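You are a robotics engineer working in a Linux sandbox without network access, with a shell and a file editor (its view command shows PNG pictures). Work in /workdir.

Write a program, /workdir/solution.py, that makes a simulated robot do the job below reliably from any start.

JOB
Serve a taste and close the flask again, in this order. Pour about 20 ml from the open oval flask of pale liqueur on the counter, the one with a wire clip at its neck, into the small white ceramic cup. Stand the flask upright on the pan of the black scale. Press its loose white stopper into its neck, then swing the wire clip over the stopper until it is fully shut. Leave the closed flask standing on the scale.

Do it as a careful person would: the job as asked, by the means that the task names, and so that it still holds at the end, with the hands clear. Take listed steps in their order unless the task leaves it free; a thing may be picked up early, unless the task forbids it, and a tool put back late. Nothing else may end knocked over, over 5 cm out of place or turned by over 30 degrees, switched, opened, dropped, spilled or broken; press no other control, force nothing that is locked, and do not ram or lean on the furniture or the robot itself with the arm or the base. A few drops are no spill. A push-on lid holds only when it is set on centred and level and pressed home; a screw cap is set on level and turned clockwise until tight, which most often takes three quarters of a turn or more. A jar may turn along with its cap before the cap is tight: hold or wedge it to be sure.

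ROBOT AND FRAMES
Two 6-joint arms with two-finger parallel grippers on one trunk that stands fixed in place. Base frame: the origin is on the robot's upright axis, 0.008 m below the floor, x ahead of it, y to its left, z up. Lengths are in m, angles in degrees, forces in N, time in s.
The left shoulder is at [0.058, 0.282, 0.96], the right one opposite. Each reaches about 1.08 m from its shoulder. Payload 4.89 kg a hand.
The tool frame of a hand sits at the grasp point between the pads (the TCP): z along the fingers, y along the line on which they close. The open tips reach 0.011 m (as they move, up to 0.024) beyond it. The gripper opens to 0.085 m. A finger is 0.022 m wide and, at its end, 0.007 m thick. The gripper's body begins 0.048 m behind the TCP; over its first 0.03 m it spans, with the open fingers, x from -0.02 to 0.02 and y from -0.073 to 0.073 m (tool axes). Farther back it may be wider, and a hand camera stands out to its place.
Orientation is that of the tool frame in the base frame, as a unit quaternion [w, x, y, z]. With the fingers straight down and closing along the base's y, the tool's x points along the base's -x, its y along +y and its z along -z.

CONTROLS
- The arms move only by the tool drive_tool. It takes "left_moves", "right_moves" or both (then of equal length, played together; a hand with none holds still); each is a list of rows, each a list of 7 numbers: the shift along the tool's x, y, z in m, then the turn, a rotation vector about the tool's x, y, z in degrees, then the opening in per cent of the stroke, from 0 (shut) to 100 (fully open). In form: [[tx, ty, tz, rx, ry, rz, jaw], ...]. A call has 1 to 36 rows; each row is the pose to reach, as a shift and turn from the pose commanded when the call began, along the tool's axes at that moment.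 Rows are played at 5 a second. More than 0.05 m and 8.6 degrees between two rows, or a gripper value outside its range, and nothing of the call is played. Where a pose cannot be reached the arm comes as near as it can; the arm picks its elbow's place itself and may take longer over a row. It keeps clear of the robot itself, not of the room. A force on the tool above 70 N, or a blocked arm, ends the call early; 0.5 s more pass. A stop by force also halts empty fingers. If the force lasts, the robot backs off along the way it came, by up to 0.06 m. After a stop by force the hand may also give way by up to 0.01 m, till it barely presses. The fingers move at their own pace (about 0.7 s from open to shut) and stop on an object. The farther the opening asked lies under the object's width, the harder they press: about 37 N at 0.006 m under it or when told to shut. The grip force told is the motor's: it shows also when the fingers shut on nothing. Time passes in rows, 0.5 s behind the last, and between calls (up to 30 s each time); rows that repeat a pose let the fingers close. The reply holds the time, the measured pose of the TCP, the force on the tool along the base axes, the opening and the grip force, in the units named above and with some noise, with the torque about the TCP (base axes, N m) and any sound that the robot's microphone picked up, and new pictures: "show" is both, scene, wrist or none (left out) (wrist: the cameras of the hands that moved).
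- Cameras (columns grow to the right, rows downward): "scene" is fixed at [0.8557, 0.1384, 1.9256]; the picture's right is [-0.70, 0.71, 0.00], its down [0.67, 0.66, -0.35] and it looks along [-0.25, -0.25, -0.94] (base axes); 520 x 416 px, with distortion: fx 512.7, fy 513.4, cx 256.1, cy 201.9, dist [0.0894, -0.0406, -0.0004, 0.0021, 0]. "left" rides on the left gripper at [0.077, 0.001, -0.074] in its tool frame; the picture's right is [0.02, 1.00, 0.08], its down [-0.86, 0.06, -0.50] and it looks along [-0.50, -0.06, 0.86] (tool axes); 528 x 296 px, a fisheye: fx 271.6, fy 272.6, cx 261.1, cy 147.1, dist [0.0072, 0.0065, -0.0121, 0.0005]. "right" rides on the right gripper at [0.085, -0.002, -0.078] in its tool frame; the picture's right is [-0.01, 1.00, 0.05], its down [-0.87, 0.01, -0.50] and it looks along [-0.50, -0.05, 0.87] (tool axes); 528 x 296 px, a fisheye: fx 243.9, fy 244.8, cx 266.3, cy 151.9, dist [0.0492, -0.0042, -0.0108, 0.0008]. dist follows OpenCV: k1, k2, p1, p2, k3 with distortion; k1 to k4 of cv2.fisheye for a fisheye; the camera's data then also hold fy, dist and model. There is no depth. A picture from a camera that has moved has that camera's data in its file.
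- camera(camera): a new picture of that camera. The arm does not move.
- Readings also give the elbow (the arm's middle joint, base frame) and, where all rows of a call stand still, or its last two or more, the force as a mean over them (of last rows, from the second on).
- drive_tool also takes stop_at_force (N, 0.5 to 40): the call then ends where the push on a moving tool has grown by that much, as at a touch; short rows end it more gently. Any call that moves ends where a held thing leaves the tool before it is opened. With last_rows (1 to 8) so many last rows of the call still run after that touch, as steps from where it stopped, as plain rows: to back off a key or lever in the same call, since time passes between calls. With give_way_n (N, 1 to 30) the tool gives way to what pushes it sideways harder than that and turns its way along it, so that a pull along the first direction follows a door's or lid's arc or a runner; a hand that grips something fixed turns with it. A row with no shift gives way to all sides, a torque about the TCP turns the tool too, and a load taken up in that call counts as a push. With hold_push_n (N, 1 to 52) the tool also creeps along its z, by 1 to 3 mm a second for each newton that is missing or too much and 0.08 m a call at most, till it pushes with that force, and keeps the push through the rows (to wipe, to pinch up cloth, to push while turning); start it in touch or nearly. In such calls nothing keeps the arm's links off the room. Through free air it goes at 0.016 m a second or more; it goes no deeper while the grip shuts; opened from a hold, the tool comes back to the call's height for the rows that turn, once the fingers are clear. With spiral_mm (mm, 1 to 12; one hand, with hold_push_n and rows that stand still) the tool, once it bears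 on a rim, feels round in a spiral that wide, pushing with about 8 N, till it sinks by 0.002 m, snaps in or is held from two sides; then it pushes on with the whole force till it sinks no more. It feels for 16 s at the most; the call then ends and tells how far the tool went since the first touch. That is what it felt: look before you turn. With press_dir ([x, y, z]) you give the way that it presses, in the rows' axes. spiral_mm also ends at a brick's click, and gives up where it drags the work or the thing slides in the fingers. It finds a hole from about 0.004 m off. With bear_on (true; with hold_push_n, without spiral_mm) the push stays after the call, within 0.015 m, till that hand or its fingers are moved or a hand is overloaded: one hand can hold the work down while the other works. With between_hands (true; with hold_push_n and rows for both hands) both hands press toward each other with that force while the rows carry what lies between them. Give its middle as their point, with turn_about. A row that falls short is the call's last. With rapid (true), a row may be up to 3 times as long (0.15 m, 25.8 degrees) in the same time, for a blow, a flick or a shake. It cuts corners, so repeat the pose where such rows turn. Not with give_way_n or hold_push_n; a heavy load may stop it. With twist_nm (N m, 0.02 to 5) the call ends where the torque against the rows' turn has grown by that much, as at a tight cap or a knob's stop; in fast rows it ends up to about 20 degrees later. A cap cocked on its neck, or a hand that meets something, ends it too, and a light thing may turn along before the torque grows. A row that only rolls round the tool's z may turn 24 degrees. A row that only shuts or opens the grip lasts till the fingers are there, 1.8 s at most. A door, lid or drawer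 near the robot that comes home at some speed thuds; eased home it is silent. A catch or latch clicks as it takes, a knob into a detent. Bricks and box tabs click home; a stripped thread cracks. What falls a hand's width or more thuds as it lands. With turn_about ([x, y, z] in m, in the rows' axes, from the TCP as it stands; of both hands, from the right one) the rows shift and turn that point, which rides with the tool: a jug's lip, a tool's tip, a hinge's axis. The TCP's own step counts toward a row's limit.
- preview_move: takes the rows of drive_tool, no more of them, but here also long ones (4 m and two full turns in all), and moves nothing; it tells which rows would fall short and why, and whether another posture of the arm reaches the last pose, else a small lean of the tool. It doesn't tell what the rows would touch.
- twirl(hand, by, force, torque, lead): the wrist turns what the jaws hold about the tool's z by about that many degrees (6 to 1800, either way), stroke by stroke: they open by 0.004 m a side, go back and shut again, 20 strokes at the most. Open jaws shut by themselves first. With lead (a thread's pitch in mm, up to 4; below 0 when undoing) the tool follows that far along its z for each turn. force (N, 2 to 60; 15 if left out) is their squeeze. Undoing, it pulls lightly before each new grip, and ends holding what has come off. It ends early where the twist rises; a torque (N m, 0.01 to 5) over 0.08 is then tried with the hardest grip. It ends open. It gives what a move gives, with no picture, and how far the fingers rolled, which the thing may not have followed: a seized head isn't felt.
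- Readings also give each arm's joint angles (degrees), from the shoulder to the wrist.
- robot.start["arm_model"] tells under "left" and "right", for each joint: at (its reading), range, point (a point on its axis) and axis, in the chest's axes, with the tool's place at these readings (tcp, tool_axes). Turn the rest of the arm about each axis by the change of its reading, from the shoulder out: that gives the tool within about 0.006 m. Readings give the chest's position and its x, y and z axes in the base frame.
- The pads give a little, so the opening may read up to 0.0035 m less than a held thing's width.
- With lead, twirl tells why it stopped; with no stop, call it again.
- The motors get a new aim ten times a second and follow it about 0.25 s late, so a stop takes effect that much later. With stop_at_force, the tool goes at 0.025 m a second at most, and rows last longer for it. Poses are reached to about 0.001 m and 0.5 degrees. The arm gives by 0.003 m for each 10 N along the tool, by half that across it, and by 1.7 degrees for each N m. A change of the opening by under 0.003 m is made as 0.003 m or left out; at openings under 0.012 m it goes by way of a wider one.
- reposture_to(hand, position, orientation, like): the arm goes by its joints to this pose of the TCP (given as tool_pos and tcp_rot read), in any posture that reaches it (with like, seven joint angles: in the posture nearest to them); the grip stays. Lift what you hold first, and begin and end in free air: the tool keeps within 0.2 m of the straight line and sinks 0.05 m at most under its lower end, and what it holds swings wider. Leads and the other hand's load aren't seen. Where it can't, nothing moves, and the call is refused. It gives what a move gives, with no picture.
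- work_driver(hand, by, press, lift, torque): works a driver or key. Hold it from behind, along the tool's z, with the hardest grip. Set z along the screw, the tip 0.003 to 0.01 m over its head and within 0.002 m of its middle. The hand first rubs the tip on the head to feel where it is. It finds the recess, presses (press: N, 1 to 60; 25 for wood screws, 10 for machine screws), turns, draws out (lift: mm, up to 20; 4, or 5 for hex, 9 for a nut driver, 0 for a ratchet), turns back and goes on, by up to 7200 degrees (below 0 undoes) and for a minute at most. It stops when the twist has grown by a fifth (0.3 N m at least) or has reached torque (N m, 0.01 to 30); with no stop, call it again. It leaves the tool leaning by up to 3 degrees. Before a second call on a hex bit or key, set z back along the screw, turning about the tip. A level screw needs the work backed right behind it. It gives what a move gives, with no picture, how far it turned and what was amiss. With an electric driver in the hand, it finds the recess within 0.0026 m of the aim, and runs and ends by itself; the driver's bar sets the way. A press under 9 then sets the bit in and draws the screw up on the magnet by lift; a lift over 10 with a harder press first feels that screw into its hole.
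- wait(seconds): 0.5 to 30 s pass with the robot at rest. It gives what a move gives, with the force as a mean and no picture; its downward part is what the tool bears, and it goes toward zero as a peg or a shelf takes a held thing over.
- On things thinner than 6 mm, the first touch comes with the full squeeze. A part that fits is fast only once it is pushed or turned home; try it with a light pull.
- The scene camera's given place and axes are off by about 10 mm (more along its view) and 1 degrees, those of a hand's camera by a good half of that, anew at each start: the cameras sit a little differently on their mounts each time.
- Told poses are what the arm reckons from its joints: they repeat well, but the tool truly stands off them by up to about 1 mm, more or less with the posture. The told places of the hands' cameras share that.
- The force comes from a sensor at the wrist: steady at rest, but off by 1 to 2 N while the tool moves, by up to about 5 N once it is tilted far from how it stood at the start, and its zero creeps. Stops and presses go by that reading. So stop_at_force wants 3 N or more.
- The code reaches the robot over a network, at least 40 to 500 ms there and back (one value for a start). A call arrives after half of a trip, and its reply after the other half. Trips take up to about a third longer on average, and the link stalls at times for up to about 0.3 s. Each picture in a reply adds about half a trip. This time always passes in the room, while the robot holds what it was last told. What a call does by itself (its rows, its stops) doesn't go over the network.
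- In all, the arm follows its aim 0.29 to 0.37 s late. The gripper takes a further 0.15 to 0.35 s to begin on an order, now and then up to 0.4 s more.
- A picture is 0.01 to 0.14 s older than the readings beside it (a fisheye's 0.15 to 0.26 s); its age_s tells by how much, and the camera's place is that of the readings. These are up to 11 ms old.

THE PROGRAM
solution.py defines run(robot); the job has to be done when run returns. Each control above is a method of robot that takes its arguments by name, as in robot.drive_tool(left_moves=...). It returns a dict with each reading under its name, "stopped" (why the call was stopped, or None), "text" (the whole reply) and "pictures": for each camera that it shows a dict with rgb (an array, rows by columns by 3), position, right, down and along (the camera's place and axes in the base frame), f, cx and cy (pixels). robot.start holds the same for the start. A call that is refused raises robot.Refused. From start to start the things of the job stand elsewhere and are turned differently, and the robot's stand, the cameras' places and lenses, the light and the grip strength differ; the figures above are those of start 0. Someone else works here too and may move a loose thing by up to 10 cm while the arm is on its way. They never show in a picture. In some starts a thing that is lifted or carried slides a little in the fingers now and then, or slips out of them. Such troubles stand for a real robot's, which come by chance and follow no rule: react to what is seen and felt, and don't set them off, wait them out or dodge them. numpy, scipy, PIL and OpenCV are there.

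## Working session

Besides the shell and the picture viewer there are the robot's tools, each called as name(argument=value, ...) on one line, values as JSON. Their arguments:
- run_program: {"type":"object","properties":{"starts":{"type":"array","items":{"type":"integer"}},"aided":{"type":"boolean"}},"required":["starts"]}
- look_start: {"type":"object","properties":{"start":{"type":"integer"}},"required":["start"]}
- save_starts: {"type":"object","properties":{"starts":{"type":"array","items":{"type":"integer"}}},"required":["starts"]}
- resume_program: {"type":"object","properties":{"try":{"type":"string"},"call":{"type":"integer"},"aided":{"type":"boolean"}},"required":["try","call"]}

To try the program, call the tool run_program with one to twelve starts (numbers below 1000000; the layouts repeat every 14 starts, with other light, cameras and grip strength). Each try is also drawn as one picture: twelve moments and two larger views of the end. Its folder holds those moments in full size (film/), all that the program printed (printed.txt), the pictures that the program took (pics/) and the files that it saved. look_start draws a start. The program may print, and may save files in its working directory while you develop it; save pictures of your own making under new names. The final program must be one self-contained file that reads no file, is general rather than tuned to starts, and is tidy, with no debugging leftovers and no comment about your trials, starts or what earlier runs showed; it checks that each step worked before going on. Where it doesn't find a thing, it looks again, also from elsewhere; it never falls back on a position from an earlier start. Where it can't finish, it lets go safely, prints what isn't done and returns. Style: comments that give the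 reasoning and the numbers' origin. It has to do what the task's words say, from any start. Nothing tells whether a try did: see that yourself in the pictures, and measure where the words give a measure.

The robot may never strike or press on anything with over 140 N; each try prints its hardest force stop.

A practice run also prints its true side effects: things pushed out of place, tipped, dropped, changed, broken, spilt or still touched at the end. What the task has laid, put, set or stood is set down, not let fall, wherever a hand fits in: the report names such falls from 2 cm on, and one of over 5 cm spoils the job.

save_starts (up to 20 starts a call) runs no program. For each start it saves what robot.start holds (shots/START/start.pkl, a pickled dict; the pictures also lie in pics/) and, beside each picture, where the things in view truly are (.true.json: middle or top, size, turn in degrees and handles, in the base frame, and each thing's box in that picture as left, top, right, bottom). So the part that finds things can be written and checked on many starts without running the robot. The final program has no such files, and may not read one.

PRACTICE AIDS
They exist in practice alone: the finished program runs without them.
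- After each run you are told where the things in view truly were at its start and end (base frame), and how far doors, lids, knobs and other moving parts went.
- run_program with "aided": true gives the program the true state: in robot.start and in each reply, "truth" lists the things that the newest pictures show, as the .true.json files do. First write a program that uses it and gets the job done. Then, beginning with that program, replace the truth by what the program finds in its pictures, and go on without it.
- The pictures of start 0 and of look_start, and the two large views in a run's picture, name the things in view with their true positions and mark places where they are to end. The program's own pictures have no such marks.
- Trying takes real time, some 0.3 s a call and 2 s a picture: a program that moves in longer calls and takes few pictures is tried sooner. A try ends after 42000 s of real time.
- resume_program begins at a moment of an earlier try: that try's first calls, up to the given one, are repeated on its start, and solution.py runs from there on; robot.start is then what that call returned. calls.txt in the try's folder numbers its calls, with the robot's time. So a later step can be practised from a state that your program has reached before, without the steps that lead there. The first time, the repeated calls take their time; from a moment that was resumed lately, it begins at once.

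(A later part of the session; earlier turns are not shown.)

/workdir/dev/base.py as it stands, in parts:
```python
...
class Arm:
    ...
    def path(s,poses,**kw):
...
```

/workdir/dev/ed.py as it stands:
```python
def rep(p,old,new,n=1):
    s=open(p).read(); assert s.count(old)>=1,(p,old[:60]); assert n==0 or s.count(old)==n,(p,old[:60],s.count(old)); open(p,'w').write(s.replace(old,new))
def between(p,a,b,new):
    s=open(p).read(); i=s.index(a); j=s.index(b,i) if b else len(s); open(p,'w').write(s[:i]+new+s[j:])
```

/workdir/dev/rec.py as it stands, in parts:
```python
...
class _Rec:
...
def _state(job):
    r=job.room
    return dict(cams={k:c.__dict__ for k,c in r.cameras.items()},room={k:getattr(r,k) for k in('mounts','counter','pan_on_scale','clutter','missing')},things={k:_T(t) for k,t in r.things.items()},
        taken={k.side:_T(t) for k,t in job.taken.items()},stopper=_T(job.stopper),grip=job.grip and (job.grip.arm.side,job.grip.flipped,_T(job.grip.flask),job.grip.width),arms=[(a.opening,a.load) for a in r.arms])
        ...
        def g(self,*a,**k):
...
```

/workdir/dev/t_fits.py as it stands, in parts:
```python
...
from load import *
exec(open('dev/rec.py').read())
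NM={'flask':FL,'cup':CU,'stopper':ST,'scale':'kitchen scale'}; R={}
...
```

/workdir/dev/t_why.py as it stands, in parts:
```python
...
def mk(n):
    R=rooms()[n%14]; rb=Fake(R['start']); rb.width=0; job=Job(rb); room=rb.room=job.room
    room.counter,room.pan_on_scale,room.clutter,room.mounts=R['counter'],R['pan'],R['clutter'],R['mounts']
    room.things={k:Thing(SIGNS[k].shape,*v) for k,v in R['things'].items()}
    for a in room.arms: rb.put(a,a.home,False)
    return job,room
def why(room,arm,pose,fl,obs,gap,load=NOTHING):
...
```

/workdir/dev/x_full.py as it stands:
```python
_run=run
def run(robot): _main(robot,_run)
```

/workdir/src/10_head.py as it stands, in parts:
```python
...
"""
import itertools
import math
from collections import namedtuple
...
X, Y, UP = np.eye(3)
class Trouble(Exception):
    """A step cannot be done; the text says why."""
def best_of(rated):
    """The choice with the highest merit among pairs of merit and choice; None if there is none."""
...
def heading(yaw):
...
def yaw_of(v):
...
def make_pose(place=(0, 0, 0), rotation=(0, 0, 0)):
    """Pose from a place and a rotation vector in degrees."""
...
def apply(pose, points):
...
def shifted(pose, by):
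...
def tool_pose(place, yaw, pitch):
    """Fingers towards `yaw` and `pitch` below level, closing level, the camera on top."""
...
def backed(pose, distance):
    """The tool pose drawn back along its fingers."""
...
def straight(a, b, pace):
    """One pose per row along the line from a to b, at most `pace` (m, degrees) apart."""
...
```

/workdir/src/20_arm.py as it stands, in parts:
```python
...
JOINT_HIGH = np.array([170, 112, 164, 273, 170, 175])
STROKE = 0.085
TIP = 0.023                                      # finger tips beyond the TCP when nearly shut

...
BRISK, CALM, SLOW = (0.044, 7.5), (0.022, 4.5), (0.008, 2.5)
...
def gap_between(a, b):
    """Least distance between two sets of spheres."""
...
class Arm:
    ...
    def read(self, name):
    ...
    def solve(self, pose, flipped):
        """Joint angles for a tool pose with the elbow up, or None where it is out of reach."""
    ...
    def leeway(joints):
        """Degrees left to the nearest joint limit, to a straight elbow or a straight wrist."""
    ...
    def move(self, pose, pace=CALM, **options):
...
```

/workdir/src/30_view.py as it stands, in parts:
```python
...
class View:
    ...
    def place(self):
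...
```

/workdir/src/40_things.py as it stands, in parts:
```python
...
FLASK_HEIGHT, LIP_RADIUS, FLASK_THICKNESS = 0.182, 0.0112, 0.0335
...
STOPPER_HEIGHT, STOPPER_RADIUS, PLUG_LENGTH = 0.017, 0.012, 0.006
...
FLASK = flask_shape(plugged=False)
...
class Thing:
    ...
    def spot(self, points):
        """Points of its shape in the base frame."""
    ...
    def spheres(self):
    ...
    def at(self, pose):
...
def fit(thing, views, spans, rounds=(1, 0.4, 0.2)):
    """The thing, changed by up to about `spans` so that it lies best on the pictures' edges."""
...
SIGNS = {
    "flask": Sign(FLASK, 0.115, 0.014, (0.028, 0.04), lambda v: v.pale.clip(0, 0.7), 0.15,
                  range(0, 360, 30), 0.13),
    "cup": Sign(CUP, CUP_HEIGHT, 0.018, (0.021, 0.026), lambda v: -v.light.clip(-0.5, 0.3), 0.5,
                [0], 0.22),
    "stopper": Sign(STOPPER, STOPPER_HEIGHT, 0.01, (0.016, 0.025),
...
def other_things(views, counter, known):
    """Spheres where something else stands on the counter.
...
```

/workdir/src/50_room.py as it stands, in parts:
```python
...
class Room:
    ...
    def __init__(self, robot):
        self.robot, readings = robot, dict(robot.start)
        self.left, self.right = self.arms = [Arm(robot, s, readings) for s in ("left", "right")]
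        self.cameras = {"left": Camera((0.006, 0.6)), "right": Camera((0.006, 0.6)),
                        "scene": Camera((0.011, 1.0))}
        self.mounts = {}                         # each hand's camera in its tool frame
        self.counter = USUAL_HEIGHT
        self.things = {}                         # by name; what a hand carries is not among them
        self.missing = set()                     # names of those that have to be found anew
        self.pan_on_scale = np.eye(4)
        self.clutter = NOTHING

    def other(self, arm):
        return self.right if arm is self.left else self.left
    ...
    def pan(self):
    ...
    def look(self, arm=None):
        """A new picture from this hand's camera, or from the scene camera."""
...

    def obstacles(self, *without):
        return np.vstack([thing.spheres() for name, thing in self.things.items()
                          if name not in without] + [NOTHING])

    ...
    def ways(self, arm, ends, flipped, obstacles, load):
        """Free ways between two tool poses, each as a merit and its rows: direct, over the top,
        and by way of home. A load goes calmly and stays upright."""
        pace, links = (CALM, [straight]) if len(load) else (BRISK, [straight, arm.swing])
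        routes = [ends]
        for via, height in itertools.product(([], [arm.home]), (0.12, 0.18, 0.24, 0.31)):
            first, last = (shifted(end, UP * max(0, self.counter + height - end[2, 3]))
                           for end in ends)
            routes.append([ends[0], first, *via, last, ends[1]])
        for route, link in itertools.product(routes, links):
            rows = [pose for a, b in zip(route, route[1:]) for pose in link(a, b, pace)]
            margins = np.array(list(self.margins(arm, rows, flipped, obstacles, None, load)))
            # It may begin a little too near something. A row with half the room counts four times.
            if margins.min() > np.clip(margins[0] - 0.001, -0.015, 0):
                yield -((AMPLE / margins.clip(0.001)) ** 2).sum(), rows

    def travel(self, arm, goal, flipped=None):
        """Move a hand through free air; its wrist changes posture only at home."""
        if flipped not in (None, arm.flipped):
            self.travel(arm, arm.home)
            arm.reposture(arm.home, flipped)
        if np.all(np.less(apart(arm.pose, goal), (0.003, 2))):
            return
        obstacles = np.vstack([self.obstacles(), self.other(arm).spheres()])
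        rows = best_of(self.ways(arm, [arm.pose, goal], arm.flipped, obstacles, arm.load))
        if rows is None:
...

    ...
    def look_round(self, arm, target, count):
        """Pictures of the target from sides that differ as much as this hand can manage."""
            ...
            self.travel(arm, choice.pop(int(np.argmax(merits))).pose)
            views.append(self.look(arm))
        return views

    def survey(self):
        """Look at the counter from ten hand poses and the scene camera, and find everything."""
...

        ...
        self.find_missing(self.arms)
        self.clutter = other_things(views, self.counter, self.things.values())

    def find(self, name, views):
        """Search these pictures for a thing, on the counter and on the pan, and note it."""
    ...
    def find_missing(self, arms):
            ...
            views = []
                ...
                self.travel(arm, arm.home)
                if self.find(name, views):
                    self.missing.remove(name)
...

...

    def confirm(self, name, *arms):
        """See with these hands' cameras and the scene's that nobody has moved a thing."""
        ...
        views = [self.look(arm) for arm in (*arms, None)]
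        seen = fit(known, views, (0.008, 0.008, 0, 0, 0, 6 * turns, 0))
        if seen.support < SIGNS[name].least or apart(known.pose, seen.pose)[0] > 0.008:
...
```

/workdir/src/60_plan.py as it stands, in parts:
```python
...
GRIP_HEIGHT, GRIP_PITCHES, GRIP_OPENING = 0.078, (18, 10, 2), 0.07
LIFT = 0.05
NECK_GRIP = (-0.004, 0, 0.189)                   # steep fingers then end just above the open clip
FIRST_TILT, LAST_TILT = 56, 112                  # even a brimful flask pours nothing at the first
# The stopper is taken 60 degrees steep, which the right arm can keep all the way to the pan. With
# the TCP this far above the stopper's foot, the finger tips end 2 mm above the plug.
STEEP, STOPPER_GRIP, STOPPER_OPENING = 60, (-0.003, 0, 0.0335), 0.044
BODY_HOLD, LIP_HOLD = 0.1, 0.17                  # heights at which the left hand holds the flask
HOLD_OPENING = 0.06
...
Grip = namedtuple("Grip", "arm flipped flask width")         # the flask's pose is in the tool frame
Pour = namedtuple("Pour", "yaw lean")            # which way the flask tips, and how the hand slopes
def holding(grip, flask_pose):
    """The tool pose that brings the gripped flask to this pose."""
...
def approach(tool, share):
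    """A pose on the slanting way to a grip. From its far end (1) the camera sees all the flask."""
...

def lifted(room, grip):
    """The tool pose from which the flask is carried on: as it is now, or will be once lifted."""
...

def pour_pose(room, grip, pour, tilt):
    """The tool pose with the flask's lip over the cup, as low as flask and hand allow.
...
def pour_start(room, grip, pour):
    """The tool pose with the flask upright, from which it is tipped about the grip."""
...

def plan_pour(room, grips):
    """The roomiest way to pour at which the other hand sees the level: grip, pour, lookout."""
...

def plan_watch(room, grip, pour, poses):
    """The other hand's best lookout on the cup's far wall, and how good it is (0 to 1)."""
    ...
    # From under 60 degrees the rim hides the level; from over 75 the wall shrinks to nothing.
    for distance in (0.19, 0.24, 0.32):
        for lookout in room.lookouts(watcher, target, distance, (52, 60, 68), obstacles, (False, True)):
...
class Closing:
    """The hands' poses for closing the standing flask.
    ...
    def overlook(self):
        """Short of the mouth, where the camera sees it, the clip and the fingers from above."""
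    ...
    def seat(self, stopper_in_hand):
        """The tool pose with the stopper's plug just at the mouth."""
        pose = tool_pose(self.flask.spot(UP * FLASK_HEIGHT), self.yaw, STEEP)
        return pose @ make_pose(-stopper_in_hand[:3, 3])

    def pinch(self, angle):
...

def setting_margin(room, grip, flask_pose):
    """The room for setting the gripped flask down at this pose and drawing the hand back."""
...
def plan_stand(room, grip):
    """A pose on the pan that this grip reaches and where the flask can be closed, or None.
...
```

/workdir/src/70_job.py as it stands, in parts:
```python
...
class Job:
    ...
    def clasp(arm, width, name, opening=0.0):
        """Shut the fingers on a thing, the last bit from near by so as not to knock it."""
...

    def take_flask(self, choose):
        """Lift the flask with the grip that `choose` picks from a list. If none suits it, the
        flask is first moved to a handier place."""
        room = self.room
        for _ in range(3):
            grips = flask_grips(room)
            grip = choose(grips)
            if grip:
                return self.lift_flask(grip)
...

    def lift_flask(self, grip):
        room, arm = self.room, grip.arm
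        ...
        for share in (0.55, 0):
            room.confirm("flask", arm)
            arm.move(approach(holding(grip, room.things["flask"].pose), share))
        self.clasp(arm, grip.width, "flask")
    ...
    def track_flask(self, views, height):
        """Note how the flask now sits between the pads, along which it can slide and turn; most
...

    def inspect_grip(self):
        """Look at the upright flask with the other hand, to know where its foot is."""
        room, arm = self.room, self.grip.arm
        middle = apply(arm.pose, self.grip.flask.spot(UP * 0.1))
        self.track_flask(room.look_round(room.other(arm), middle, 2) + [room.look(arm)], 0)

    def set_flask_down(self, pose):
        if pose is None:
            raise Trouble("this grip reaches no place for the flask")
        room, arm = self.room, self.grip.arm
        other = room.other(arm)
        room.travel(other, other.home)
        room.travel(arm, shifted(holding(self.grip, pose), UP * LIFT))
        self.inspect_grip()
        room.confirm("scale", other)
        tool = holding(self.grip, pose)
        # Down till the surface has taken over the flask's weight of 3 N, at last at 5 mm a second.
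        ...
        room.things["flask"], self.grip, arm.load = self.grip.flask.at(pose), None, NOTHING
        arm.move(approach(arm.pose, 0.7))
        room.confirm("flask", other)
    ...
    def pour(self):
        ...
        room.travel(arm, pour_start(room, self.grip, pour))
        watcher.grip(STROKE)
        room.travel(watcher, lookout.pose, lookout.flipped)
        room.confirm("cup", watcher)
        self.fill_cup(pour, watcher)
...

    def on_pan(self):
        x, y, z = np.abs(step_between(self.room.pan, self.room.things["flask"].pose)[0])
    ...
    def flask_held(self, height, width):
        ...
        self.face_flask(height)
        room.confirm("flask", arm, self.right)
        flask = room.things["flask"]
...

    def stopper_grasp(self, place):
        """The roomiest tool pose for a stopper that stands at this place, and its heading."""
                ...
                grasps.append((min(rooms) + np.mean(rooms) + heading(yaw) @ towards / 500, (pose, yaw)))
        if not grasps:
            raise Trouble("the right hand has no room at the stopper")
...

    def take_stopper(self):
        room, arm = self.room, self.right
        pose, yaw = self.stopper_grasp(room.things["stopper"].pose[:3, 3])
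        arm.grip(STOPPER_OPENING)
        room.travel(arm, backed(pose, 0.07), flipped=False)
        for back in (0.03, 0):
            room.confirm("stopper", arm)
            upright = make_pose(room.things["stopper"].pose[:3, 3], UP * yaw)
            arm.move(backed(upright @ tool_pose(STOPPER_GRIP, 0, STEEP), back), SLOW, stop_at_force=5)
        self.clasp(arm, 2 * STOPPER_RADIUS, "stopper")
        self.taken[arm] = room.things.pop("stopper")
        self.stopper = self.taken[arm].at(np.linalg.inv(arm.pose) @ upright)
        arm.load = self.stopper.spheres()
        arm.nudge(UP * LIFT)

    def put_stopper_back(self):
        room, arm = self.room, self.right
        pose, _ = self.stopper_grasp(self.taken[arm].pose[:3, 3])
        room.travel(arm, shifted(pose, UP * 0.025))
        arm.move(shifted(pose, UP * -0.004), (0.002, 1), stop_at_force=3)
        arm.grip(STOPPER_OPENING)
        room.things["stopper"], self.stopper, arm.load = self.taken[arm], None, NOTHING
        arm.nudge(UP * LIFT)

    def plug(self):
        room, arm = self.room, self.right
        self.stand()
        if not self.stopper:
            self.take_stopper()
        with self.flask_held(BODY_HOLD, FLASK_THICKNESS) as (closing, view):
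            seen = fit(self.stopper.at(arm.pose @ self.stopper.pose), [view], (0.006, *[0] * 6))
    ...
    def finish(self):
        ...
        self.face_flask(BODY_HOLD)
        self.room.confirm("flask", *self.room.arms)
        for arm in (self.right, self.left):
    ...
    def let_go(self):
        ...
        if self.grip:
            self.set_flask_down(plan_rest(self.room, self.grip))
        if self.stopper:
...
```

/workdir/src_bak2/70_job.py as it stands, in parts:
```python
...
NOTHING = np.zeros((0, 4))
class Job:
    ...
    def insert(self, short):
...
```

```bash
cd /workdir && python - <<'EOF'
import sys; sys.path.insert(0,'dev')
from ed import *
P='src/60_plan.py'; J='src/70_job.py'; R='src/50_room.py'
between(P,'def lifted(room, grip):','def pour_pose','''def lifted(grip, flask_pose):
    return shifted(holding(grip, flask_pose), UP * LIFT)


def flask_grips(room, flask, by_neck=False):
    """All ways to grip the flask. By its neck it can't pour, but can be reached from any side."""
    width = flask.size * (2 * LIP_RADIUS if by_neck else FLASK_THICKNESS)
    if by_neck:
        steep = tool_pose(np.multiply(NECK_GRIP, flask.size), 0, STEEP)
        holds = [make_pose(rotation=UP * way) @ steep for way in range(0, 360, 90)]
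    else:
        holds = [tool_pose(UP * GRIP_HEIGHT * flask.size, way, pitch)
                 for way in (0, 180) for pitch in GRIP_PITCHES]
    return [Grip(arm, flipped, flask.at(np.linalg.inv(hold)), width)
            for arm, hold, flipped in itertools.product(room.arms, holds, (True, False))]


def grip_margin(room, grip, flask_pose):
    """The room for taking or leaving the flask at this pose; 0 where it is too little."""
    arm, obstacles = grip.arm, room.obstacles("flask")
    way = [approach(holding(grip, flask_pose), share) for share in np.linspace(0, 1, 5)]
    margin = room.margin(arm, way, grip.flipped, obstacles, GRIP_OPENING, NOTHING)
    if margin > 0.005:
        margin = min(margin, room.margin(arm, [lifted(grip, flask_pose)], grip.flipped, obstacles,
                                         grip.width, grip.flask.spheres()))
    return margin if margin > 0.005 else 0.0


def can_carry(room, grip, start, goal):
    """Both poses may be in reach, and yet a joint's limit lie between them."""
    return any(room.ways(grip.arm, [start, goal], grip.flipped, room.obstacles("flask"),
                         grip.flask.spheres()))


''')
between(P,'def plan_pour','def plan_watch','''def plan_pour(room, grip, start):
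    """The roomiest way to pour at which the other hand sees the level, with its lookout.

    Like the other plans for a grip that sets out from `start`, it comes after its merit, which
    is 0 where there is none."""
    ways = []
    for lean, yaw in itertools.product((25, 12), range(0, 360, 10)):
        pour = Pour(yaw, lean)
        if grip.arm.leeway(grip.arm.solve(pour_pose(room, grip, pour, 90), grip.flipped)) <= 0:
            continue
        poses = [pour_pose(room, grip, pour, tilt) for tilt in np.linspace(FIRST_TILT, 104, 4)]
        poses += straight(poses[0], pour_start(room, grip, pour), (0.1, 30))
        margins = list(room.margins(grip.arm, poses, grip.flipped, room.obstacles("flask", "cup"),
                                    grip.width, grip.flask.spheres()))
        if min(margins) > 0.003:
            ways.append((min(margins) + np.mean(margins) / 2 + lean / 1e4, pour, poses))
    best = (0.0, None)
    for merit, pour, poses in sorted(ways, key=lambda way: -way[0]):
        if merit > best[0] and can_carry(room, grip, start, pour_start(room, grip, pour)):
            sight, lookout = plan_watch(room, grip, pour, poses)
            if merit * sight > best[0]:
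                best = (merit * sight, (pour, lookout))
    return best


''')
between(P,'def setting_margin',None,'''def plan_stand(room, grip, start):
    """A pose on the pan that this grip reaches and where the flask can be closed.

    It is as near the pan's middle as the left arm's reach allows; 4 cm off, the foot is still
    1 cm inside the pan's edge."""
    middle = room.pan[:3, 3]
    outward = yaw_of(middle - room.left.shoulder)
    poses = []
    for off, turn, way in itertools.product(np.arange(5) * 0.01, range(-20, 41, 5), (0, 180)):
        pose = make_pose(middle - heading(outward) * off, UP * (outward + turn + way))
        margin = min(grip_margin(room, grip, pose), 0.014)
        if margin:
            margin = min(margin, Closing(room, grip.flask.at(pose)).margin(room))
        if margin > 0.002:
            poses.append((margin * (1 - 9 * off - abs(turn) / 400), pose))
    for merit, pose in sorted(poses, key=lambda pair: -pair[0]):
        if can_carry(room, grip, start, lifted(grip, pose)):
            return merit, pose
    return 0.0, None


def plan_rest(purpose, room, grip, start):
    """A pose on the counter where this grip can leave the flask for one that suits the purpose.

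    It lies between or behind places where things were found, so it surely is on the counter."""
    places = {tuple(np.round((a + (b - a) * share + X * behind) / 0.02) * 0.02)
              for a, b in itertools.combinations(room.ground, 2)
              for share in (0, 0.33, 0.67, 1) for behind in (0.01, 0.08)}
    poses = []
    for (x, y, _), yaw in itertools.product(places, range(0, 360, 20)):
        pose = make_pose((x, y, room.counter), UP * yaw)
        beside = gap_between(grip.flask.at(pose).spheres(), room.obstacles("flask"))
        if beside > 0.03:
            poses.append((min(beside / 2, grip_margin(room, grip, pose)), pose))
    choices = [max(((margin * grip_margin(room, then, pose) * (1 - abs(pose[1, 3])), pose, then)
                    for margin, pose in poses if margin), key=lambda choice: choice[0], default=(0,))
               for then in flask_grips(room, grip.flask)]
    for merit, pose, then in sorted((each for each in choices if each[0]), key=lambda each: -each[0]):
        if can_carry(room, grip, start, lifted(grip, pose)) and purpose(room, then, lifted(then, pose))[0]:
            return merit, pose
    return 0.0, None


def choose_grip(room, purpose):
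    """The best grip on the standing flask: one that suits the purpose and then reaches the pan,
    else one that just suits it, else one that can move the flask to a handier place."""
    flask, rest = room.things["flask"], functools.partial(plan_rest, purpose)
    wishes = [(False, {purpose, plan_stand}), (False, {purpose}), (False, {rest})]
    if flask.shape is FLASK:                     # a plugged one would hang by its stopper
        wishes.append((True, {rest}))
    for by_neck, planners in wishes:
        rated = []
        for grip in flask_grips(room, flask, by_neck):
            merit = grip_margin(room, grip, flask.pose)
            for planner in planners:
                merit = merit and merit * planner(room, grip, lifted(grip, flask.pose))[0]
            if merit:
                rated.append((merit, grip))
        if rated:
            return best_of(rated)
    raise Trouble("the flask can't be gripped as needed")
''')
rep('src/10_head.py','import itertools\n','import functools\nimport itertools\n')
rep(R,'''        self.clutter = NOTHING
''','''        self.clutter = NOTHING
        self.ground = []                         # places that are known to be on the counter
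''')
rep(R,'''        self.clutter = other_things(views, self.counter, self.things.values())
''','''        self.clutter = other_things(views, self.counter, self.things.values())
        self.ground = [thing.pose[:3, 3] for thing in self.things.values()]
''')
rep(R,'''    def obstacles(self''','''    def looks(self, *arms):
        """Pictures from these hands' cameras and the scene's."""
        return [self.look(arm) for arm in (*arms, None)]

    def obstacles(self''')
rep(R,'''            views.append(self.look(arm))
        return views
''','''            views.append(self.look(arm))
        self.travel(arm, arm.home)
        return views
''')
rep(R,'''                self.travel(arm, arm.home)
                if self.find''','''                if self.find''')
between(R,'    def confirm','        seen = fit(known','''    def confirm(self, name, views):
        """See in these pictures that nobody has moved a thing, and note its place more closely."""
        known, turns = self.things[name], len(SIGNS[name].yaws) > 1
''')
between(J,'    def take_flask','    def lift_flask','''    def hold_flask_for(self, purpose):
        """Get the flask into a grip for which `purpose` has a plan, and return that plan."""
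        for _ in range(3):
            if not self.grip:
                self.lift_flask(choose_grip(self.room, purpose))
            now = (self.room, self.grip, self.grip.arm.pose)
            merit, plan = purpose(*now)
            if merit:
                return plan
            merit, rest = plan_rest(purpose, *now)
            self.set_flask_down(rest if merit else self.taken[self.grip.arm].pose)
        raise Trouble("the flask can't be gripped as needed")

''')
rep(J,'''            room.confirm("flask", arm)
''','''            room.confirm("flask", room.looks(arm))
''')
between(J,'    def inspect_grip','        tool = holding(self.grip, pose)','''    def inspect_grip(self):
        """Look at the upright flask with the other hand, to know where its foot is."""
        room, arm = self.room, self.grip.arm
        views = room.look_round(room.other(arm), apply(arm.pose, self.grip.flask.spot(UP * 0.1)), 2)
        self.track_flask(views + [room.look(arm)], 0)
        return views

    def set_flask_down(self, pose):
        room, arm = self.room, self.grip.arm
        room.travel(room.other(arm), room.other(arm).home)
        room.travel(arm, lifted(self.grip, pose))
        room.confirm("scale", self.inspect_grip())
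''')
between(J,'''        arm.move(approach(arm.pose, 0.7))''','''        watcher.grip(STROKE)''','''        arm.move(approach(arm.pose, 1))
        room.confirm("flask", room.looks(arm))
        room.travel(arm, arm.home)

    # ---- pouring

    def pour(self):
        room = self.room
        pour, lookout = self.hold_flask_for(plan_pour)
        arm, watcher = self.grip.arm, room.other(self.grip.arm)
        room.travel(watcher, watcher.home)
        room.travel(arm, pour_start(room, self.grip, pour))
''')
rep(J,'room.confirm("cup", watcher)','room.confirm("cup", room.looks(watcher))')
between(J,'''        room = self.room

        def choose(grips):
            return next(''','    def on_pan','''        room = self.room
        if self.grip or not self.on_pan() or Closing(room, room.things["flask"]).margin(room) <= 0:
            self.set_flask_down(self.hold_flask_for(plan_stand))

''')
rep(J,'room.confirm("flask", arm, self.right)','room.confirm("flask", room.looks(*room.arms))')
rep(J,'room.confirm("stopper", arm)','room.confirm("stopper", room.looks(arm))')
rep(J,'self.room.confirm("flask", *self.room.arms)','self.room.confirm("flask", self.room.looks(*self.room.arms))')
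rep(J,'self.set_flask_down(plan_rest(self.room, self.grip))','self.set_flask_down(self.taken[self.grip.arm].pose)')
between(J,'''        room = self.room
        towards = heading''','''        if not grasps''','''        room, arm = self.room, self.right
        goal = arm.solve(Closing(room, room.things["flask"]).overlook(), False)
        grasps = []
        for yaw in range(0, 360, 10):
            pose = make_pose(place, UP * yaw) @ tool_pose(STOPPER_GRIP, 0, STEEP)
            margins = list(room.margins(arm, [backed(pose, back) for back in (0, 0.02, 0.04, 0.07)],
                                        False, room.obstacles("stopper"), STOPPER_OPENING, NOTHING))
            if min(margins) > -0.002:            # the less the wrist has to roll later, the better
                roll = 0 if goal is None else abs(arm.solve(pose, False) - goal)[5]
                grasps.append((min(margins) + np.mean(margins) - roll / 8e3, (pose, yaw)))
''')
rep(R,'''        and by way of home. A load goes calmly and stays upright."""
        pace, links = (CALM, [straight]) if len(load) else (BRISK, [straight, arm.swing])
''','''        and by way of home. A load goes calmly; the flask, with its many spheres, stays upright."""
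        pace = CALM if len(load) else BRISK
        links = [straight] if len(load) > 1 else [straight, arm.swing]
''')
for f in('dev/t_fake.py','dev/t_why.py'):
    s=open(f).read(); s=s.replace("for k,v in R['things'].items()}","for k,v in R['things'].items()}; room.ground=[t.pose[:3,3] for t in room.things.values()]"); open(f,'w').write(s)
rep('dev/rec.py',"'clutter','missing')","'clutter','missing','ground')")
EOF
export OMP_NUM_THREADS=1; (timeout 550 python dev/t_fake.py 0 7 > /tmp/a.txt 2>&1 & timeout 550 python dev/t_fake.py 7 14 > /tmp/b.txt 2>&1; wait); cat /tmp/a.txt /tmp/b.txt | grep -v "The cup"
```

```text
0  ok lf rows 788 jump 12 t 8
1  ok lf rows 772 jump 21 t 7
2  ok rf rows 1009 jump 13 t 8
3  ok lf rows 797 jump 11 t 13
4  ok rf lf rf rows 1567 jump 15 t 42
5  ok lf rows 1007 jump 10 t 11
6  ok rf lf rows 1068 jump 25 t 63
7  ok rf rf rows 1137 jump 25 t 24
8  ok lf rows 795 jump 20 t 17
9  ok rf rows 929 jump 13 t 8
10  ok lf rf rows 1309 jump 16 t 20
11  ok lf rows 1027 jump 10 t 16
12  ok rf lf rows 1130 jump 24 t 27
13  ok lf rows 780 jump 12 t 16
```

```bash
cd /workdir && python - <<'EOF'
import sys; sys.path.insert(0,'dev')
from ed import *
between('dev/t_why.py',"    for arm in room.arms:\n        for way",None,"""    for g in flask_grips(room,f):
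        m=grip_margin(room,g,f.pose); t=holding(g,f.pose)
        if not m: continue
        st=lifted(g,f.pose); pp=plan_pour(room,g,st)
        print('  ',g.arm.side,g.flipped,'yaw %.0f pitch %.0f m %.0f'%(yaw_of(t[:,2]),-np.degrees(np.arcsin(t[2,2])),m*1000),'stand %.0f'%(1000*plan_stand(room,g,st)[0]),'pour %.0f'%(1000*pp[0]))
        if pp[0]: continue
        res=[]
        for lean,yaw in itertools.product((25,12),range(0,360,10)):
            p=Pour(yaw,lean); poses=[pour_pose(room,g,p,t) for t in np.linspace(FIRST_TILT,104,4)]; poses+=straight(poses[0],pour_start(room,g,p),(.1,30))
            w=[why(room,g.arm,q,g.flipped,room.obstacles('flask','cup'),g.width,g.flask.spheres()) for q in poses]
            res.append((min(float(x[1:]) for x in w),lean,yaw,w,poses))
        for r in sorted(res,key=lambda r:-r[0])[:2]:
            p=Pour(r[2],r[1]); print('       ',r[1:4],r[0]>3 and (can_carry(room,g,st,pour_start(room,g,p)),plan_watch(room,g,p,r[4])[0]))
""")
EOF
export OMP_NUM_THREADS=1; (python dev/t_why.py 4 6 7 > /tmp/a.txt 2>&1 & python dev/t_why.py 10 12 > /tmp/b.txt 2>&1; wait); cat /tmp/a.txt /tmp/b.txt | tr -d "'"
```

```text
4 {flask: (array([ 0.86, -0.08]), 95), cup: (array([0.73, 0.16]), 0), stopper: (array([ 0.74, -0.03]), 0), scale: (array([ 0.81, -0.22]), 165)}
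   right False yaw 95 pitch 18 m 19 stand 0 pour 0
        (25, 50, [j37, f20, f31, j14, j37, j41, j45]) (False, 1)
        (25, 110, [o36, f9, f4, f2, o39, j34, j8]) False
6 {flask: (array([0.78, 0.26]), 67), cup: (array([0.8 , 0.38]), 0), stopper: (array([0.86, 0.07]), 0), scale: (array([ 0.83, -0.1 ]), 17)}
   left False yaw 67 pitch 18 m 16 stand 0 pour 0
        (25, 30, [j31, f20, f31, j36, j32, j36, j41]) (False, np.float64(0.7008186281268945))
        (25, 20, [j46, f20, f31, c17, j44, j38, j35]) (False, np.float64(0.674145040328845))
   right True yaw 67 pitch 10 m 10 stand 14 pour 0
        (25, 0, [J-90, J-90, J-90, J-90, J-90, J-90, J-90]) False
        (25, 10, [J-90, J-90, J-90, J-90, J-90, J-90, J-90]) False
   right True yaw 67 pitch 2 m 25 stand 14 pour 0
        (25, 0, [J-90, J-90, J-90, J-90, J-90, J-90, J-90]) False
        (25, 10, [J-90, J-90, J-90, J-90, J-90, J-90, J-90]) False
7 {flask: (array([0.67, 0.14]), -82), cup: (array([0.68, 0.26]), 0), stopper: (array([ 0.87, -0.04]), 0), scale: (array([ 0.86, -0.2 ]), 16)}
   right False yaw 98 pitch 18 m 20 stand 0 pour 37
10 {flask: (array([0.76, 0.22]), 85), cup: (array([0.83, 0.37]), 0), stopper: (array([0.88, 0.02]), 0), scale: (array([ 0.88, -0.15]), 16)}
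   left True yaw -95 pitch 18 m 13 stand 0 pour 0
        (25, 260, [f54, f20, f31, c48, j58, j52, j46]) (False, 0.9778029373138792)
        (25, 270, [f54, f20, f31, f52, j66, j64, j65]) (False, 0.9620480894386617)
   left False yaw -95 pitch 18 m 21 stand 0 pour 14
   left False yaw -95 pitch 10 m 6 stand 0 pour 19
   right True yaw 85 pitch 2 m 16 stand 14 pour 0
        (25, 0, [J-90, J-90, J-90, J-90, J-90, J-90, J-90]) False
        (25, 10, [J-90, J-90, J-90, J-90, J-90, J-90, J-90]) False
12 {flask: (array([ 0.6 , -0.07]), -73), cup: (array([0.58, 0.06]), 0), stopper: (array([ 0.8 , -0.13]), 0), scale: (array([ 0.76, -0.29]), 176)}
   right False yaw 107 pitch 18 m 30 stand 0 pour 37
   right False yaw 107 pitch 10 m 25 stand 0 pour 37
   right False yaw 107 pitch 2 m 12 stand 0 pour 36
```

```bash
cd /workdir && python - <<'EOF'
import sys; sys.path.insert(0,'dev')
from ed import *
P='src/60_plan.py'
between(P,'''        if beside > 0.03:''','def choose_grip','''        margin = beside > 0.03 and min(beside / 2, grip_margin(room, grip, pose))
        if margin:
            poses.append((margin * (1 - abs(y)), pose))
    choices = []
    for then in flask_grips(room, grip.flask):
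        merits = [margin * grip_margin(room, then, pose) for margin, pose in poses]
        if any(merits):
            pose = poses[np.argmax(merits)][1]
            reaches_pan = plan_stand(room, then, lifted(then, pose))[0] > 0
            choices.append((max(merits) * (1 + 99 * reaches_pan), pose, then))
    for merit, pose, then in sorted(choices, key=lambda choice: -choice[0]):
        if (can_carry(room, grip, start, lifted(grip, pose))
                and purpose(room, then, lifted(then, pose))[0]):
            return merit, pose
    return 0.0, None


''')
EOF
export OMP_NUM_THREADS=1; (timeout 570 python dev/t_fake.py 14 36 30 > /tmp/a.txt 2>&1 & timeout 570 python dev/t_fake.py 36 64 30 > /tmp/b.txt 2>&1; wait); cat /tmp/a.txt /tmp/b.txt | grep -v "The cup"
```

```text
14 cup [ 0.03 -0.05] ok lfn lf rows 1428 jump 11 t 61
15 cup [-0.03 -0.08] ok lf rows 945 jump 21 t 9
16 cup [-0.06 -0.03] ok rf rows 887 jump 13 t 8
17 cup [ 0.03 -0.04] ok lf rows 790 jump 11 t 18
18 cup [-0.07  0.05] ok lf rf rows 1268 jump 15 t 31
19 cup [-0.08  0.05] ok lf rows 1009 jump 10 t 14
20 cup [-0.01  0.07] FAIL the flask can't be gripped as needed ['pour', 'hold_flask_for', 'choose_grip']  rows 0 jump 0 t 92
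21 cup [0.07 0.04] ok lf rf rows 1417 jump 15 t 18
22 cup [-0.03  0.04] ok lf rows 801 jump 20 t 18
23 cup [-0.03 -0.07] ok rf rows 878 jump 14 t 5
24 cup [-0.03  0.06] ok lf rf rows 1438 jump 16 t 17
25 cup [0.02 0.03] ok lf rows 908 jump 10 t 13
26 cup [-0.05  0.  ] ok rf rows 1247 jump 14 t 12
27 cup [-0.04  0.09] ok lf rows 797 jump 12 t 18
28 stopper [ 0.06 -0.07] ok lf rows 786 jump 12 t 8
29 stopper [0.07 0.02] ok lf rows 982 jump 21 t 8
30 stopper [-0.07 -0.05] ok rf rows 1000 jump 13 t 8
31 stopper [ 0.04 -0.03] ok lf rows 800 jump 11 t 18
32 stopper [0.04 0.06] ok rf lf rfn rf rows 1565 jump 18 t 106
33 stopper [-0.07  0.03] ok lf rows 1005 jump 10 t 8
34 stopper [0.09 0.  ] FAIL the right hand has no room at the stopper ['plug', 'take_stopper', 'stopper_grasp']  rows 725 jump 25 t 72
36 stopper [0.03 0.06] FAIL the right hand finds no free way ['plug', '__enter__', 'flask_held', 'face_flask', 'travel']  rows 497 jump 20 t 17
37 stopper [0.07 0.06] ok rf rows 930 jump 13 t 8
38 stopper [-0.05  0.  ] ok lf rf rows 1305 jump 16 t 24
39 stopper [-0.07 -0.  ] ok lf rows 1024 jump 10 t 17
40 stopper [0.08 0.03] ok rf lf rows 1148 jump 24 t 38
41 stopper [-0.08 -0.01] ok lf rows 777 jump 12 t 19
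42 flask [-0.06  0.02] ok lf rows 827 jump 16 t 9
43 flask [-0.02 -0.03] ok lf rows 770 jump 11 t 13
44 flask [0.04 0.04] ok rf rows 1011 jump 13 t 8
45 flask [ 0.03 -0.07] ok rf rows 901 jump 13 t 16
46 flask [ 0.04 -0.02] ok rf lf rows 1212 jump 16 t 25
47 flask [-0.   -0.09] ok lf rows 866 jump 23 t 7
48 flask [-0.06  0.05] ok rf lf rows 1067 jump 24 t 71
49 flask [-0.05  0.06] ok rf rows 963 jump 22 t 19
50 flask [ 0.02 -0.09] ok lf rows 796 jump 21 t 14
51 flask [ 0.05 -0.02] ok rf rows 936 jump 13 t 6
52 flask [-0.06 -0.05] ok lf rf rows 1424 jump 16 t 19
53 flask [0.08 0.01] ok lfn lf rows 1618 jump 13 t 50
54 flask [-0.04 -0.02] ok rf rows 1157 jump 15 t 13
55 flask [ 0.05 -0.08] ok lf rows 788 jump 13 t 16
56 flask [-0.05 -0.04] ok lf rows 803 jump 14 t 10
57 flask [-0.03 -0.06] ok rf rows 879 jump 14 t 9
58 flask [-0.03  0.09] ok rf rows 1001 jump 13 t 8
59 flask [-0.04  0.04] ok lf rows 791 jump 11 t 18
60 flask [-0.02  0.04] ok rf rows 823 jump 14 t 7
61 flask [-0.06  0.06] ok lf rows 990 jump 10 t 7
62 flask [-0.07 -0.05] ok lf rf rows 1504 jump 20 t 14
63 flask [-0.09 -0.04] ok rf rows 1102 jump 13 t 18
```

```bash
cd /workdir && python - <<'EOF'
import sys; sys.path.insert(0,'dev')
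from ed import *
P='src/60_plan.py'; J='src/70_job.py'
rep(P,'for distance in (0.19, 0.24, 0.32):','for distance in (0.19, 0.24, 0.32, 0.42):')
between(P,'# The stopper is taken 60','BODY_HOLD, LIP_HOLD','''STEEP = 60                                       # what the right hand's pitch can be all over the pan
STOPPER_OPENING = 0.044
''')
rep(P,'''        pose = tool_pose(self.flask.spot(UP * FLASK_HEIGHT), self.yaw, STEEP)
        return pose @ make_pose(-stopper_in_hand[:3, 3])
''','''        mouth = make_pose(self.flask.spot(UP * FLASK_HEIGHT), UP * self.yaw)
        return mouth @ np.linalg.inv(stopper_in_hand)
''')
open(P,'a').write('''

def stopper_grasp(pitch):
    """The tool pose in the stopper's frame: the pads' lowest corners end 2 mm above its plug."""
    corner = make_pose((-FINGER_WIDTH / 2, 0, TIP))
    return tool_pose((-0.001, 0, PLUG_LENGTH + 0.002), 0, pitch) @ np.linalg.inv(corner)


def plan_stopper(room, place, grasps):
    """The right hand's roomiest way to a stopper at this place: a heading and one of the grasps."""
    arm, choices = room.right, []
    later = arm.solve(Closing(room, room.things["flask"]).overlook(), False)
    for (number, grasp), yaw in itertools.product(enumerate(grasps), range(0, 360, 10)):
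        pose = make_pose(place, UP * yaw) @ grasp
        margins = list(room.margins(arm, [backed(pose, back) for back in (0, 0.02, 0.04, 0.07)],
                                    False, room.obstacles("stopper"), STOPPER_OPENING, NOTHING))
        if min(margins) > -0.002:                # better the first grasp, and little roll later on
            roll = 0 if later is None else abs(arm.solve(pose, False) - later)[5]
            choices.append((min(margins) + np.mean(margins) - number / 50 - roll / 8e3, (yaw, grasp)))
    if not choices:
        raise Trouble("the right hand has no room at the stopper")
    return best_of(choices)
''')
rep('src/20_arm.py','STROKE = 0.085\n','STROKE, FINGER_WIDTH = 0.085, 0.022\n')
between(J,'    def stopper_grasp','    def plug','''    def take_stopper(self):
        room, arm = self.room, self.right
        grasps = [stopper_grasp(pitch) for pitch in (STEEP, 45)]         # a flatter hand is longer
        yaw, grasp = plan_stopper(room, room.things["stopper"].pose[:3, 3], grasps)

        def near(back):
            return backed(make_pose(room.things["stopper"].pose[:3, 3], UP * yaw) @ grasp, back)

        arm.grip(STOPPER_OPENING)
        room.travel(arm, near(0.07), flipped=False)
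        for back in (0.03, 0):
            room.confirm("stopper", room.looks(arm))
            arm.move(near(back), SLOW, stop_at_force=5)
        self.clasp(arm, 2 * STOPPER_RADIUS, "stopper")
        self.stopper = room.things["stopper"].at(np.linalg.inv(arm.pose) @ near(0) @ np.linalg.inv(grasp))
        self.taken[arm], arm.load = room.things.pop("stopper"), self.stopper.spheres()
        arm.move(backed(arm.pose, 0.07), SLOW)

    def put_stopper_back(self):
        room, arm = self.room, self.right
        place = self.taken[arm].pose[:3, 3]
        yaw, grasp = plan_stopper(room, place, [np.linalg.inv(self.stopper.pose)])
        pose = make_pose(place, UP * yaw) @ grasp
        room.travel(arm, backed(pose, 0.03))
        arm.move(backed(pose, -0.004), (0.002, 1), stop_at_force=3)
        arm.grip(STOPPER_OPENING)
        room.things["stopper"], self.stopper, arm.load = self.taken[arm], None, NOTHING
        arm.move(backed(pose, 0.07), SLOW)

''')
EOF
export OMP_NUM_THREADS=1; (timeout 570 python /tmp/d6.py 30 20 > /tmp/a.txt 2>&1 & timeout 570 python /tmp/d6.py 30 34 36 > /tmp/b.txt 2>&1; wait); cat /tmp/a.txt /tmp/b.txt | grep -v "The cup"; dev/build.sh dev/x_full.py
```

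```text
   lift [0.78 0.26 0.85] 67 right True yaw 67 pitch 2
   lift [0.8  0.14 0.85] 20 left True yaw 20 pitch 2
20 cup [-0.01  0.07] ok rf lf rows 1111 jump 25 t 101
   lift [0.78 0.26 0.85] 67 right True yaw 67 pitch 2
   lift [0.88 0.14 0.85] 20 left True yaw 20 pitch 2
34 stopper [0.09 0.  ] ok rf lf rows 1137 jump 25 t 77
   lift [0.74 0.13 0.86] 16 left True yaw 16 pitch 2
36 stopper [0.03 0.06] ok lf rows 811 jump 20 t 22
1748 solution.py
```

run_program(starts=[18,20,21,24,26,14], aided=true)

```text
start 18: the program ran to its end; ended at 611 s after 278 calls; force stops 0; side effects: none; picture: runs/024_start18/film.png
truly, at the start (base frame, m): large clip top flask middle [0.856, -0.079, 0.941], turned 95.0 degrees; ceramic tasting cup middle [0.735, 0.159, 0.879], turned -97.0 degrees; kitchen scale pan top [0.825, -0.227, 0.868], turned -105.0 degrees; wire clip middle [0.882, -0.077, 1.008], turned to 85.0 degrees (shut 0.0, open 85.0)
truly, at the end (base frame, m): large clip top flask middle [0.819, -0.23, 0.959], turned 139.0 degrees; ceramic tasting cup middle [0.735, 0.159, 0.879], turned -97.0 degrees; kitchen scale pan top [0.825, -0.227, 0.868], turned -105.0 degrees; wire clip middle [0.819, -0.23, 1.05], turned to 0.0 degrees (shut 0.0, open 85.0); bottle stopper middle [0.819, -0.23, 1.053], turned -88.0 degrees; kitchen scale tare button middle [0.71, -0.253, 0.869], slid to -0.0 (shut 0.0, open 0.002)
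truly, parts that move: wire clip turns from 0 (shut) to 85 (open) degrees: 85 at the start, -0 to 85 on the way, 0 at the end; kitchen scale tare button slides from 0 (shut) to 2 (open) mm: -0 at the start, -0 to -0 on the way, -0 at the end; top base unit drawer slides from 0 (shut) to 475 (open) mm: 0 at the start, 0 to 0 on the way, 0 at the end; second base unit drawer slides from 0 (shut) to 475 (open) mm: 0 at the start, 0 to 0 on the way, 0 at the end
The cup holds about 20 ml.
Trouble: the flask can't be seen in the fingers.
Trouble: a move of the right hand ended early (stopped in row 2 (right hand): the held thing left the tool; the commanded pose is now the measured one).
Done: the taste is poured, and the closed flask stands on the scale.

start 20: the program ran to its end; ended at 294 s after 70 calls; force stops 0; side effects: none; picture: runs/024_start20/film.png
truly, at the start (base frame, m): large clip top flask middle [0.778, 0.259, 0.936], turned 66.0 degrees; ceramic tasting cup middle [0.805, 0.381, 0.874], turned -30.0 degrees; kitchen scale pan top [0.843, -0.099, 0.863], turned -73.0 degrees; wire clip middle [0.802, 0.249, 1.003], turned to 85.0 degrees (shut 0.0, open 85.0); kitchen scale tare button middle [0.76, -0.182, 0.864], slid to -0.0 (shut 0.0, open 0.002)
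truly, at the end (base frame, m): large clip top flask middle [0.778, 0.259, 0.936], turned 66.0 degrees; ceramic tasting cup middle [0.805, 0.381, 0.874], turned -30.0 degrees; kitchen scale pan top [0.843, -0.099, 0.863], turned -73.0 degrees; wire clip middle [0.802, 0.249, 1.003], turned to 85.0 degrees (shut 0.0, open 85.0)
truly, parts that move: wire clip turns from 0 (shut) to 85 (open) degrees: 85 at the start, 85 to 85 on the way, 85 at the end; kitchen scale tare button slides from 0 (shut) to 2 (open) mm: -0 at the start, -0 to -0 on the way, -0 at the end; top base unit drawer slides from 0 (shut) to 475 (open) mm: 0 at the start, 0 to 0 on the way, 0 at the end; second top base unit drawer slides from 0 (shut) to 475 (open) mm: 0 at the start, 0 to 0 on the way, 0 at the end
Trouble: the left hand fell short of its aim.
Trouble: the left hand fell short of its aim.
Trouble: the left hand fell short of its aim.
Trouble: the left hand fell short of its aim.
Trouble: the left hand fell short of its aim.
Not done: pouring the taste, standing the flask on the scale, pressing the stopper in, shutting the clip, leaving the closed flask.

start 21: the program ran to its end; ended at 769 s after 350 calls; force stops 0; side effects: none; picture: runs/024_start21/film.png
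truly, at the start (base frame, m): large clip top flask middle [0.67, 0.141, 0.947], turned -82.0 degrees; ceramic tasting cup middle [0.683, 0.26, 0.885], turned 57.0 degrees; kitchen scale pan top [0.874, -0.194, 0.874], turned -74.0 degrees; wire clip middle [0.644, 0.138, 1.014], turned to 85.0 degrees (shut 0.0, open 85.0)
truly, at the end (base frame, m): large clip top flask middle [0.87, -0.194, 0.965], turned 143.0 degrees; ceramic tasting cup middle [0.683, 0.26, 0.885], turned 57.0 degrees; kitchen scale pan top [0.874, -0.194, 0.874], turned -74.0 degrees; wire clip middle [0.876, -0.186, 1.053], turned to 24.8 degrees (shut 0.0, open 85.0); bottle stopper middle [0.87, -0.194, 1.058], turned -131.0 degrees
truly, parts that move: wire clip turns from 0 (shut) to 85 (open) degrees: 85 at the start, 24.8 to 85 on the way, 24.8 at the end; top base unit drawer slides from 0 (shut) to 475 (open) mm: 0 at the start, 0 to 0 on the way, 0 at the end; kitchen scale tare button slides from 0 (shut) to 2 (open) mm: -0 at the start, -0 to -0 on the way, -0 at the end; second base unit drawer slides from 0 (shut) to 475 (open) mm: 0 at the start, 0 to 0 on the way, 0 at the end
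The cup holds about 18 ml.
Trouble: the clip didn't come all the way up.
Trouble: the clip didn't come all the way up.
Trouble: the clip didn't come all the way up.
Trouble: the clip didn't come all the way up.
Trouble: the clip didn't come all the way up.
Not done: shutting the clip, leaving the closed flask.

start 24: the program ran to its end; ended at 790 s after 391 calls; force stops 0; side effects: none; picture: runs/024_start24/film.png
truly, at the start (base frame, m): large clip top flask middle [0.764, 0.217, 0.931], turned 85.0 degrees; ceramic tasting cup middle [0.837, 0.368, 0.869], turned 115.0 degrees; kitchen scale pan top [0.899, -0.142, 0.858], turned -74.0 degrees; wire clip middle [0.789, 0.215, 0.998], turned to 85.0 degrees (shut 0.0, open 85.0)
truly, at the end (base frame, m): large clip top flask middle [0.875, -0.127, 0.949], turned 147.0 degrees; ceramic tasting cup middle [0.837, 0.368, 0.869], turned 115.0 degrees; kitchen scale pan top [0.899, -0.142, 0.858], turned -74.0 degrees; wire clip middle [0.875, -0.127, 1.04], turned to 0.0 degrees (shut 0.0, open 85.0)
truly, parts that move: wire clip turns from 0 (shut) to 85 (open) degrees: 85 at the start, -0 to 85 on the way, 0 at the end; kitchen scale tare button slides from 0 (shut) to 2 (open) mm: -0 at the start, -0 to -0 on the way, -0 at the end; second base unit drawer slides from 0 (shut) to 475 (open) mm: 0 at the start, 0 to 0 on the way, 0 at the end; top base unit drawer slides from 0 (shut) to 475 (open) mm: 0 at the start, 0 to 0 on the way, 0 at the end
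The cup holds about 19 ml.
Trouble: the clip didn't come all the way up.
Trouble: the clip didn't come all the way up.
Trouble: the clip didn't come all the way up.
Trouble: the clip didn't come all the way up.
Done: the taste is poured, and the closed flask stands on the scale.

start 26: the program ran to its end; ended at 280 s after 115 calls; force stops 0; side effects: none; picture: runs/024_start26/film.png
truly, at the start (base frame, m): large clip top flask middle [0.596, -0.073, 0.938], turned -73.0 degrees; ceramic tasting cup middle [0.58, 0.057, 0.876], turned 160.0 degrees; kitchen scale pan top [0.777, -0.293, 0.865], turned -94.0 degrees; wire clip middle [0.571, -0.081, 1.005], turned to 85.0 degrees (shut 0.0, open 85.0); kitchen scale tare button middle [0.669, -0.34, 0.866], slid to -0.0 (shut 0.0, open 0.002)
truly, at the end (base frame, m): large clip top flask middle [0.598, -0.076, 0.938], turned -73.0 degrees; ceramic tasting cup middle [0.598, 0.005, 0.876], turned 159.0 degrees; kitchen scale pan top [0.777, -0.293, 0.865], turned -94.0 degrees; wire clip middle [0.573, -0.083, 1.005], turned to 85.0 degrees (shut 0.0, open 85.0); kitchen scale tare button middle [0.669, -0.34, 0.866], slid to -0.0 (shut 0.0, open 0.002); kitchen scale middle [0.759, -0.291, 0.856], turned -94.0 degrees
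truly, parts that move: wire clip turns from 0 (shut) to 85 (open) degrees: 85 at the start, 85 to 85 on the way, 85 at the end; kitchen scale tare button slides from 0 (shut) to 2 (open) mm: -0 at the start, -0 to -0 on the way, -0 at the end; top base unit drawer slides from 0 (shut) to 475 (open) mm: 0 at the start, 0 to 0 on the way, 0 at the end; second top base unit drawer slides from 0 (shut) to 475 (open) mm: 0 at the start, 0 to 0 on the way, 0 at the end; second base unit drawer slides from 0 (shut) to 475 (open) mm: 0 at the start, 0 to 0 on the way, 0 at the end
Trouble: the cup is not where it was.
Trouble: the left hand fell short of its aim.
Trouble: the cup is not where it was.
Trouble: the left hand fell short of its aim.
Trouble: the cup is not where it was.
Trouble: the left hand fell short of its aim.
Trouble: the cup is not where it was.
Trouble: the left hand fell short of its aim.
Trouble: the cup is not where it was.
Trouble: the left hand fell short of its aim.
Not done: pouring the taste, standing the flask on the scale, pressing the stopper in, shutting the clip, leaving the closed flask.

start 14: the program ran to its end; ended at 429 s after 199 calls; force stops 0; side effects: none; picture: runs/024_start14/film.png
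truly, at the start (base frame, m): large clip top flask middle [0.786, 0.139, 0.949], turned 13.0 degrees; ceramic tasting cup middle [0.643, 0.173, 0.887], turned -179.0 degrees; kitchen scale pan top [0.863, -0.131, 0.876], turned -88.0 degrees; wire clip middle [0.792, 0.114, 1.016], turned to 85.0 degrees (shut 0.0, open 85.0)
truly, at the end (base frame, m): large clip top flask middle [0.852, -0.126, 0.967], turned -33.0 degrees; ceramic tasting cup middle [0.643, 0.173, 0.887], turned -179.0 degrees; kitchen scale pan top [0.863, -0.131, 0.876], turned -88.0 degrees; wire clip middle [0.852, -0.126, 1.058], turned to 0.0 degrees (shut 0.0, open 85.0); bottle stopper middle [0.852, -0.126, 1.061], turned -120.0 degrees; kitchen scale tare button middle [0.761, -0.19, 0.877], slid to -0.0 (shut 0.0, open 0.002)
truly, parts that move: wire clip turns from 0 (shut) to 85 (open) degrees: 85 at the start, -0 to 85 on the way, 0 at the end; top base unit drawer slides from 0 (shut) to 475 (open) mm: 0 at the start, 0 to 0 on the way, 0 at the end; kitchen scale tare button slides from 0 (shut) to 2 (open) mm: -0 at the start, -0 to -0 on the way, -0 at the end; second top base unit drawer slides from 0 (shut) to 475 (open) mm: 0 at the start, 0 to 0 on the way, 0 at the end
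The cup holds about 20 ml.
Done: the taste is poured, and the closed flask stands on the scale.
```

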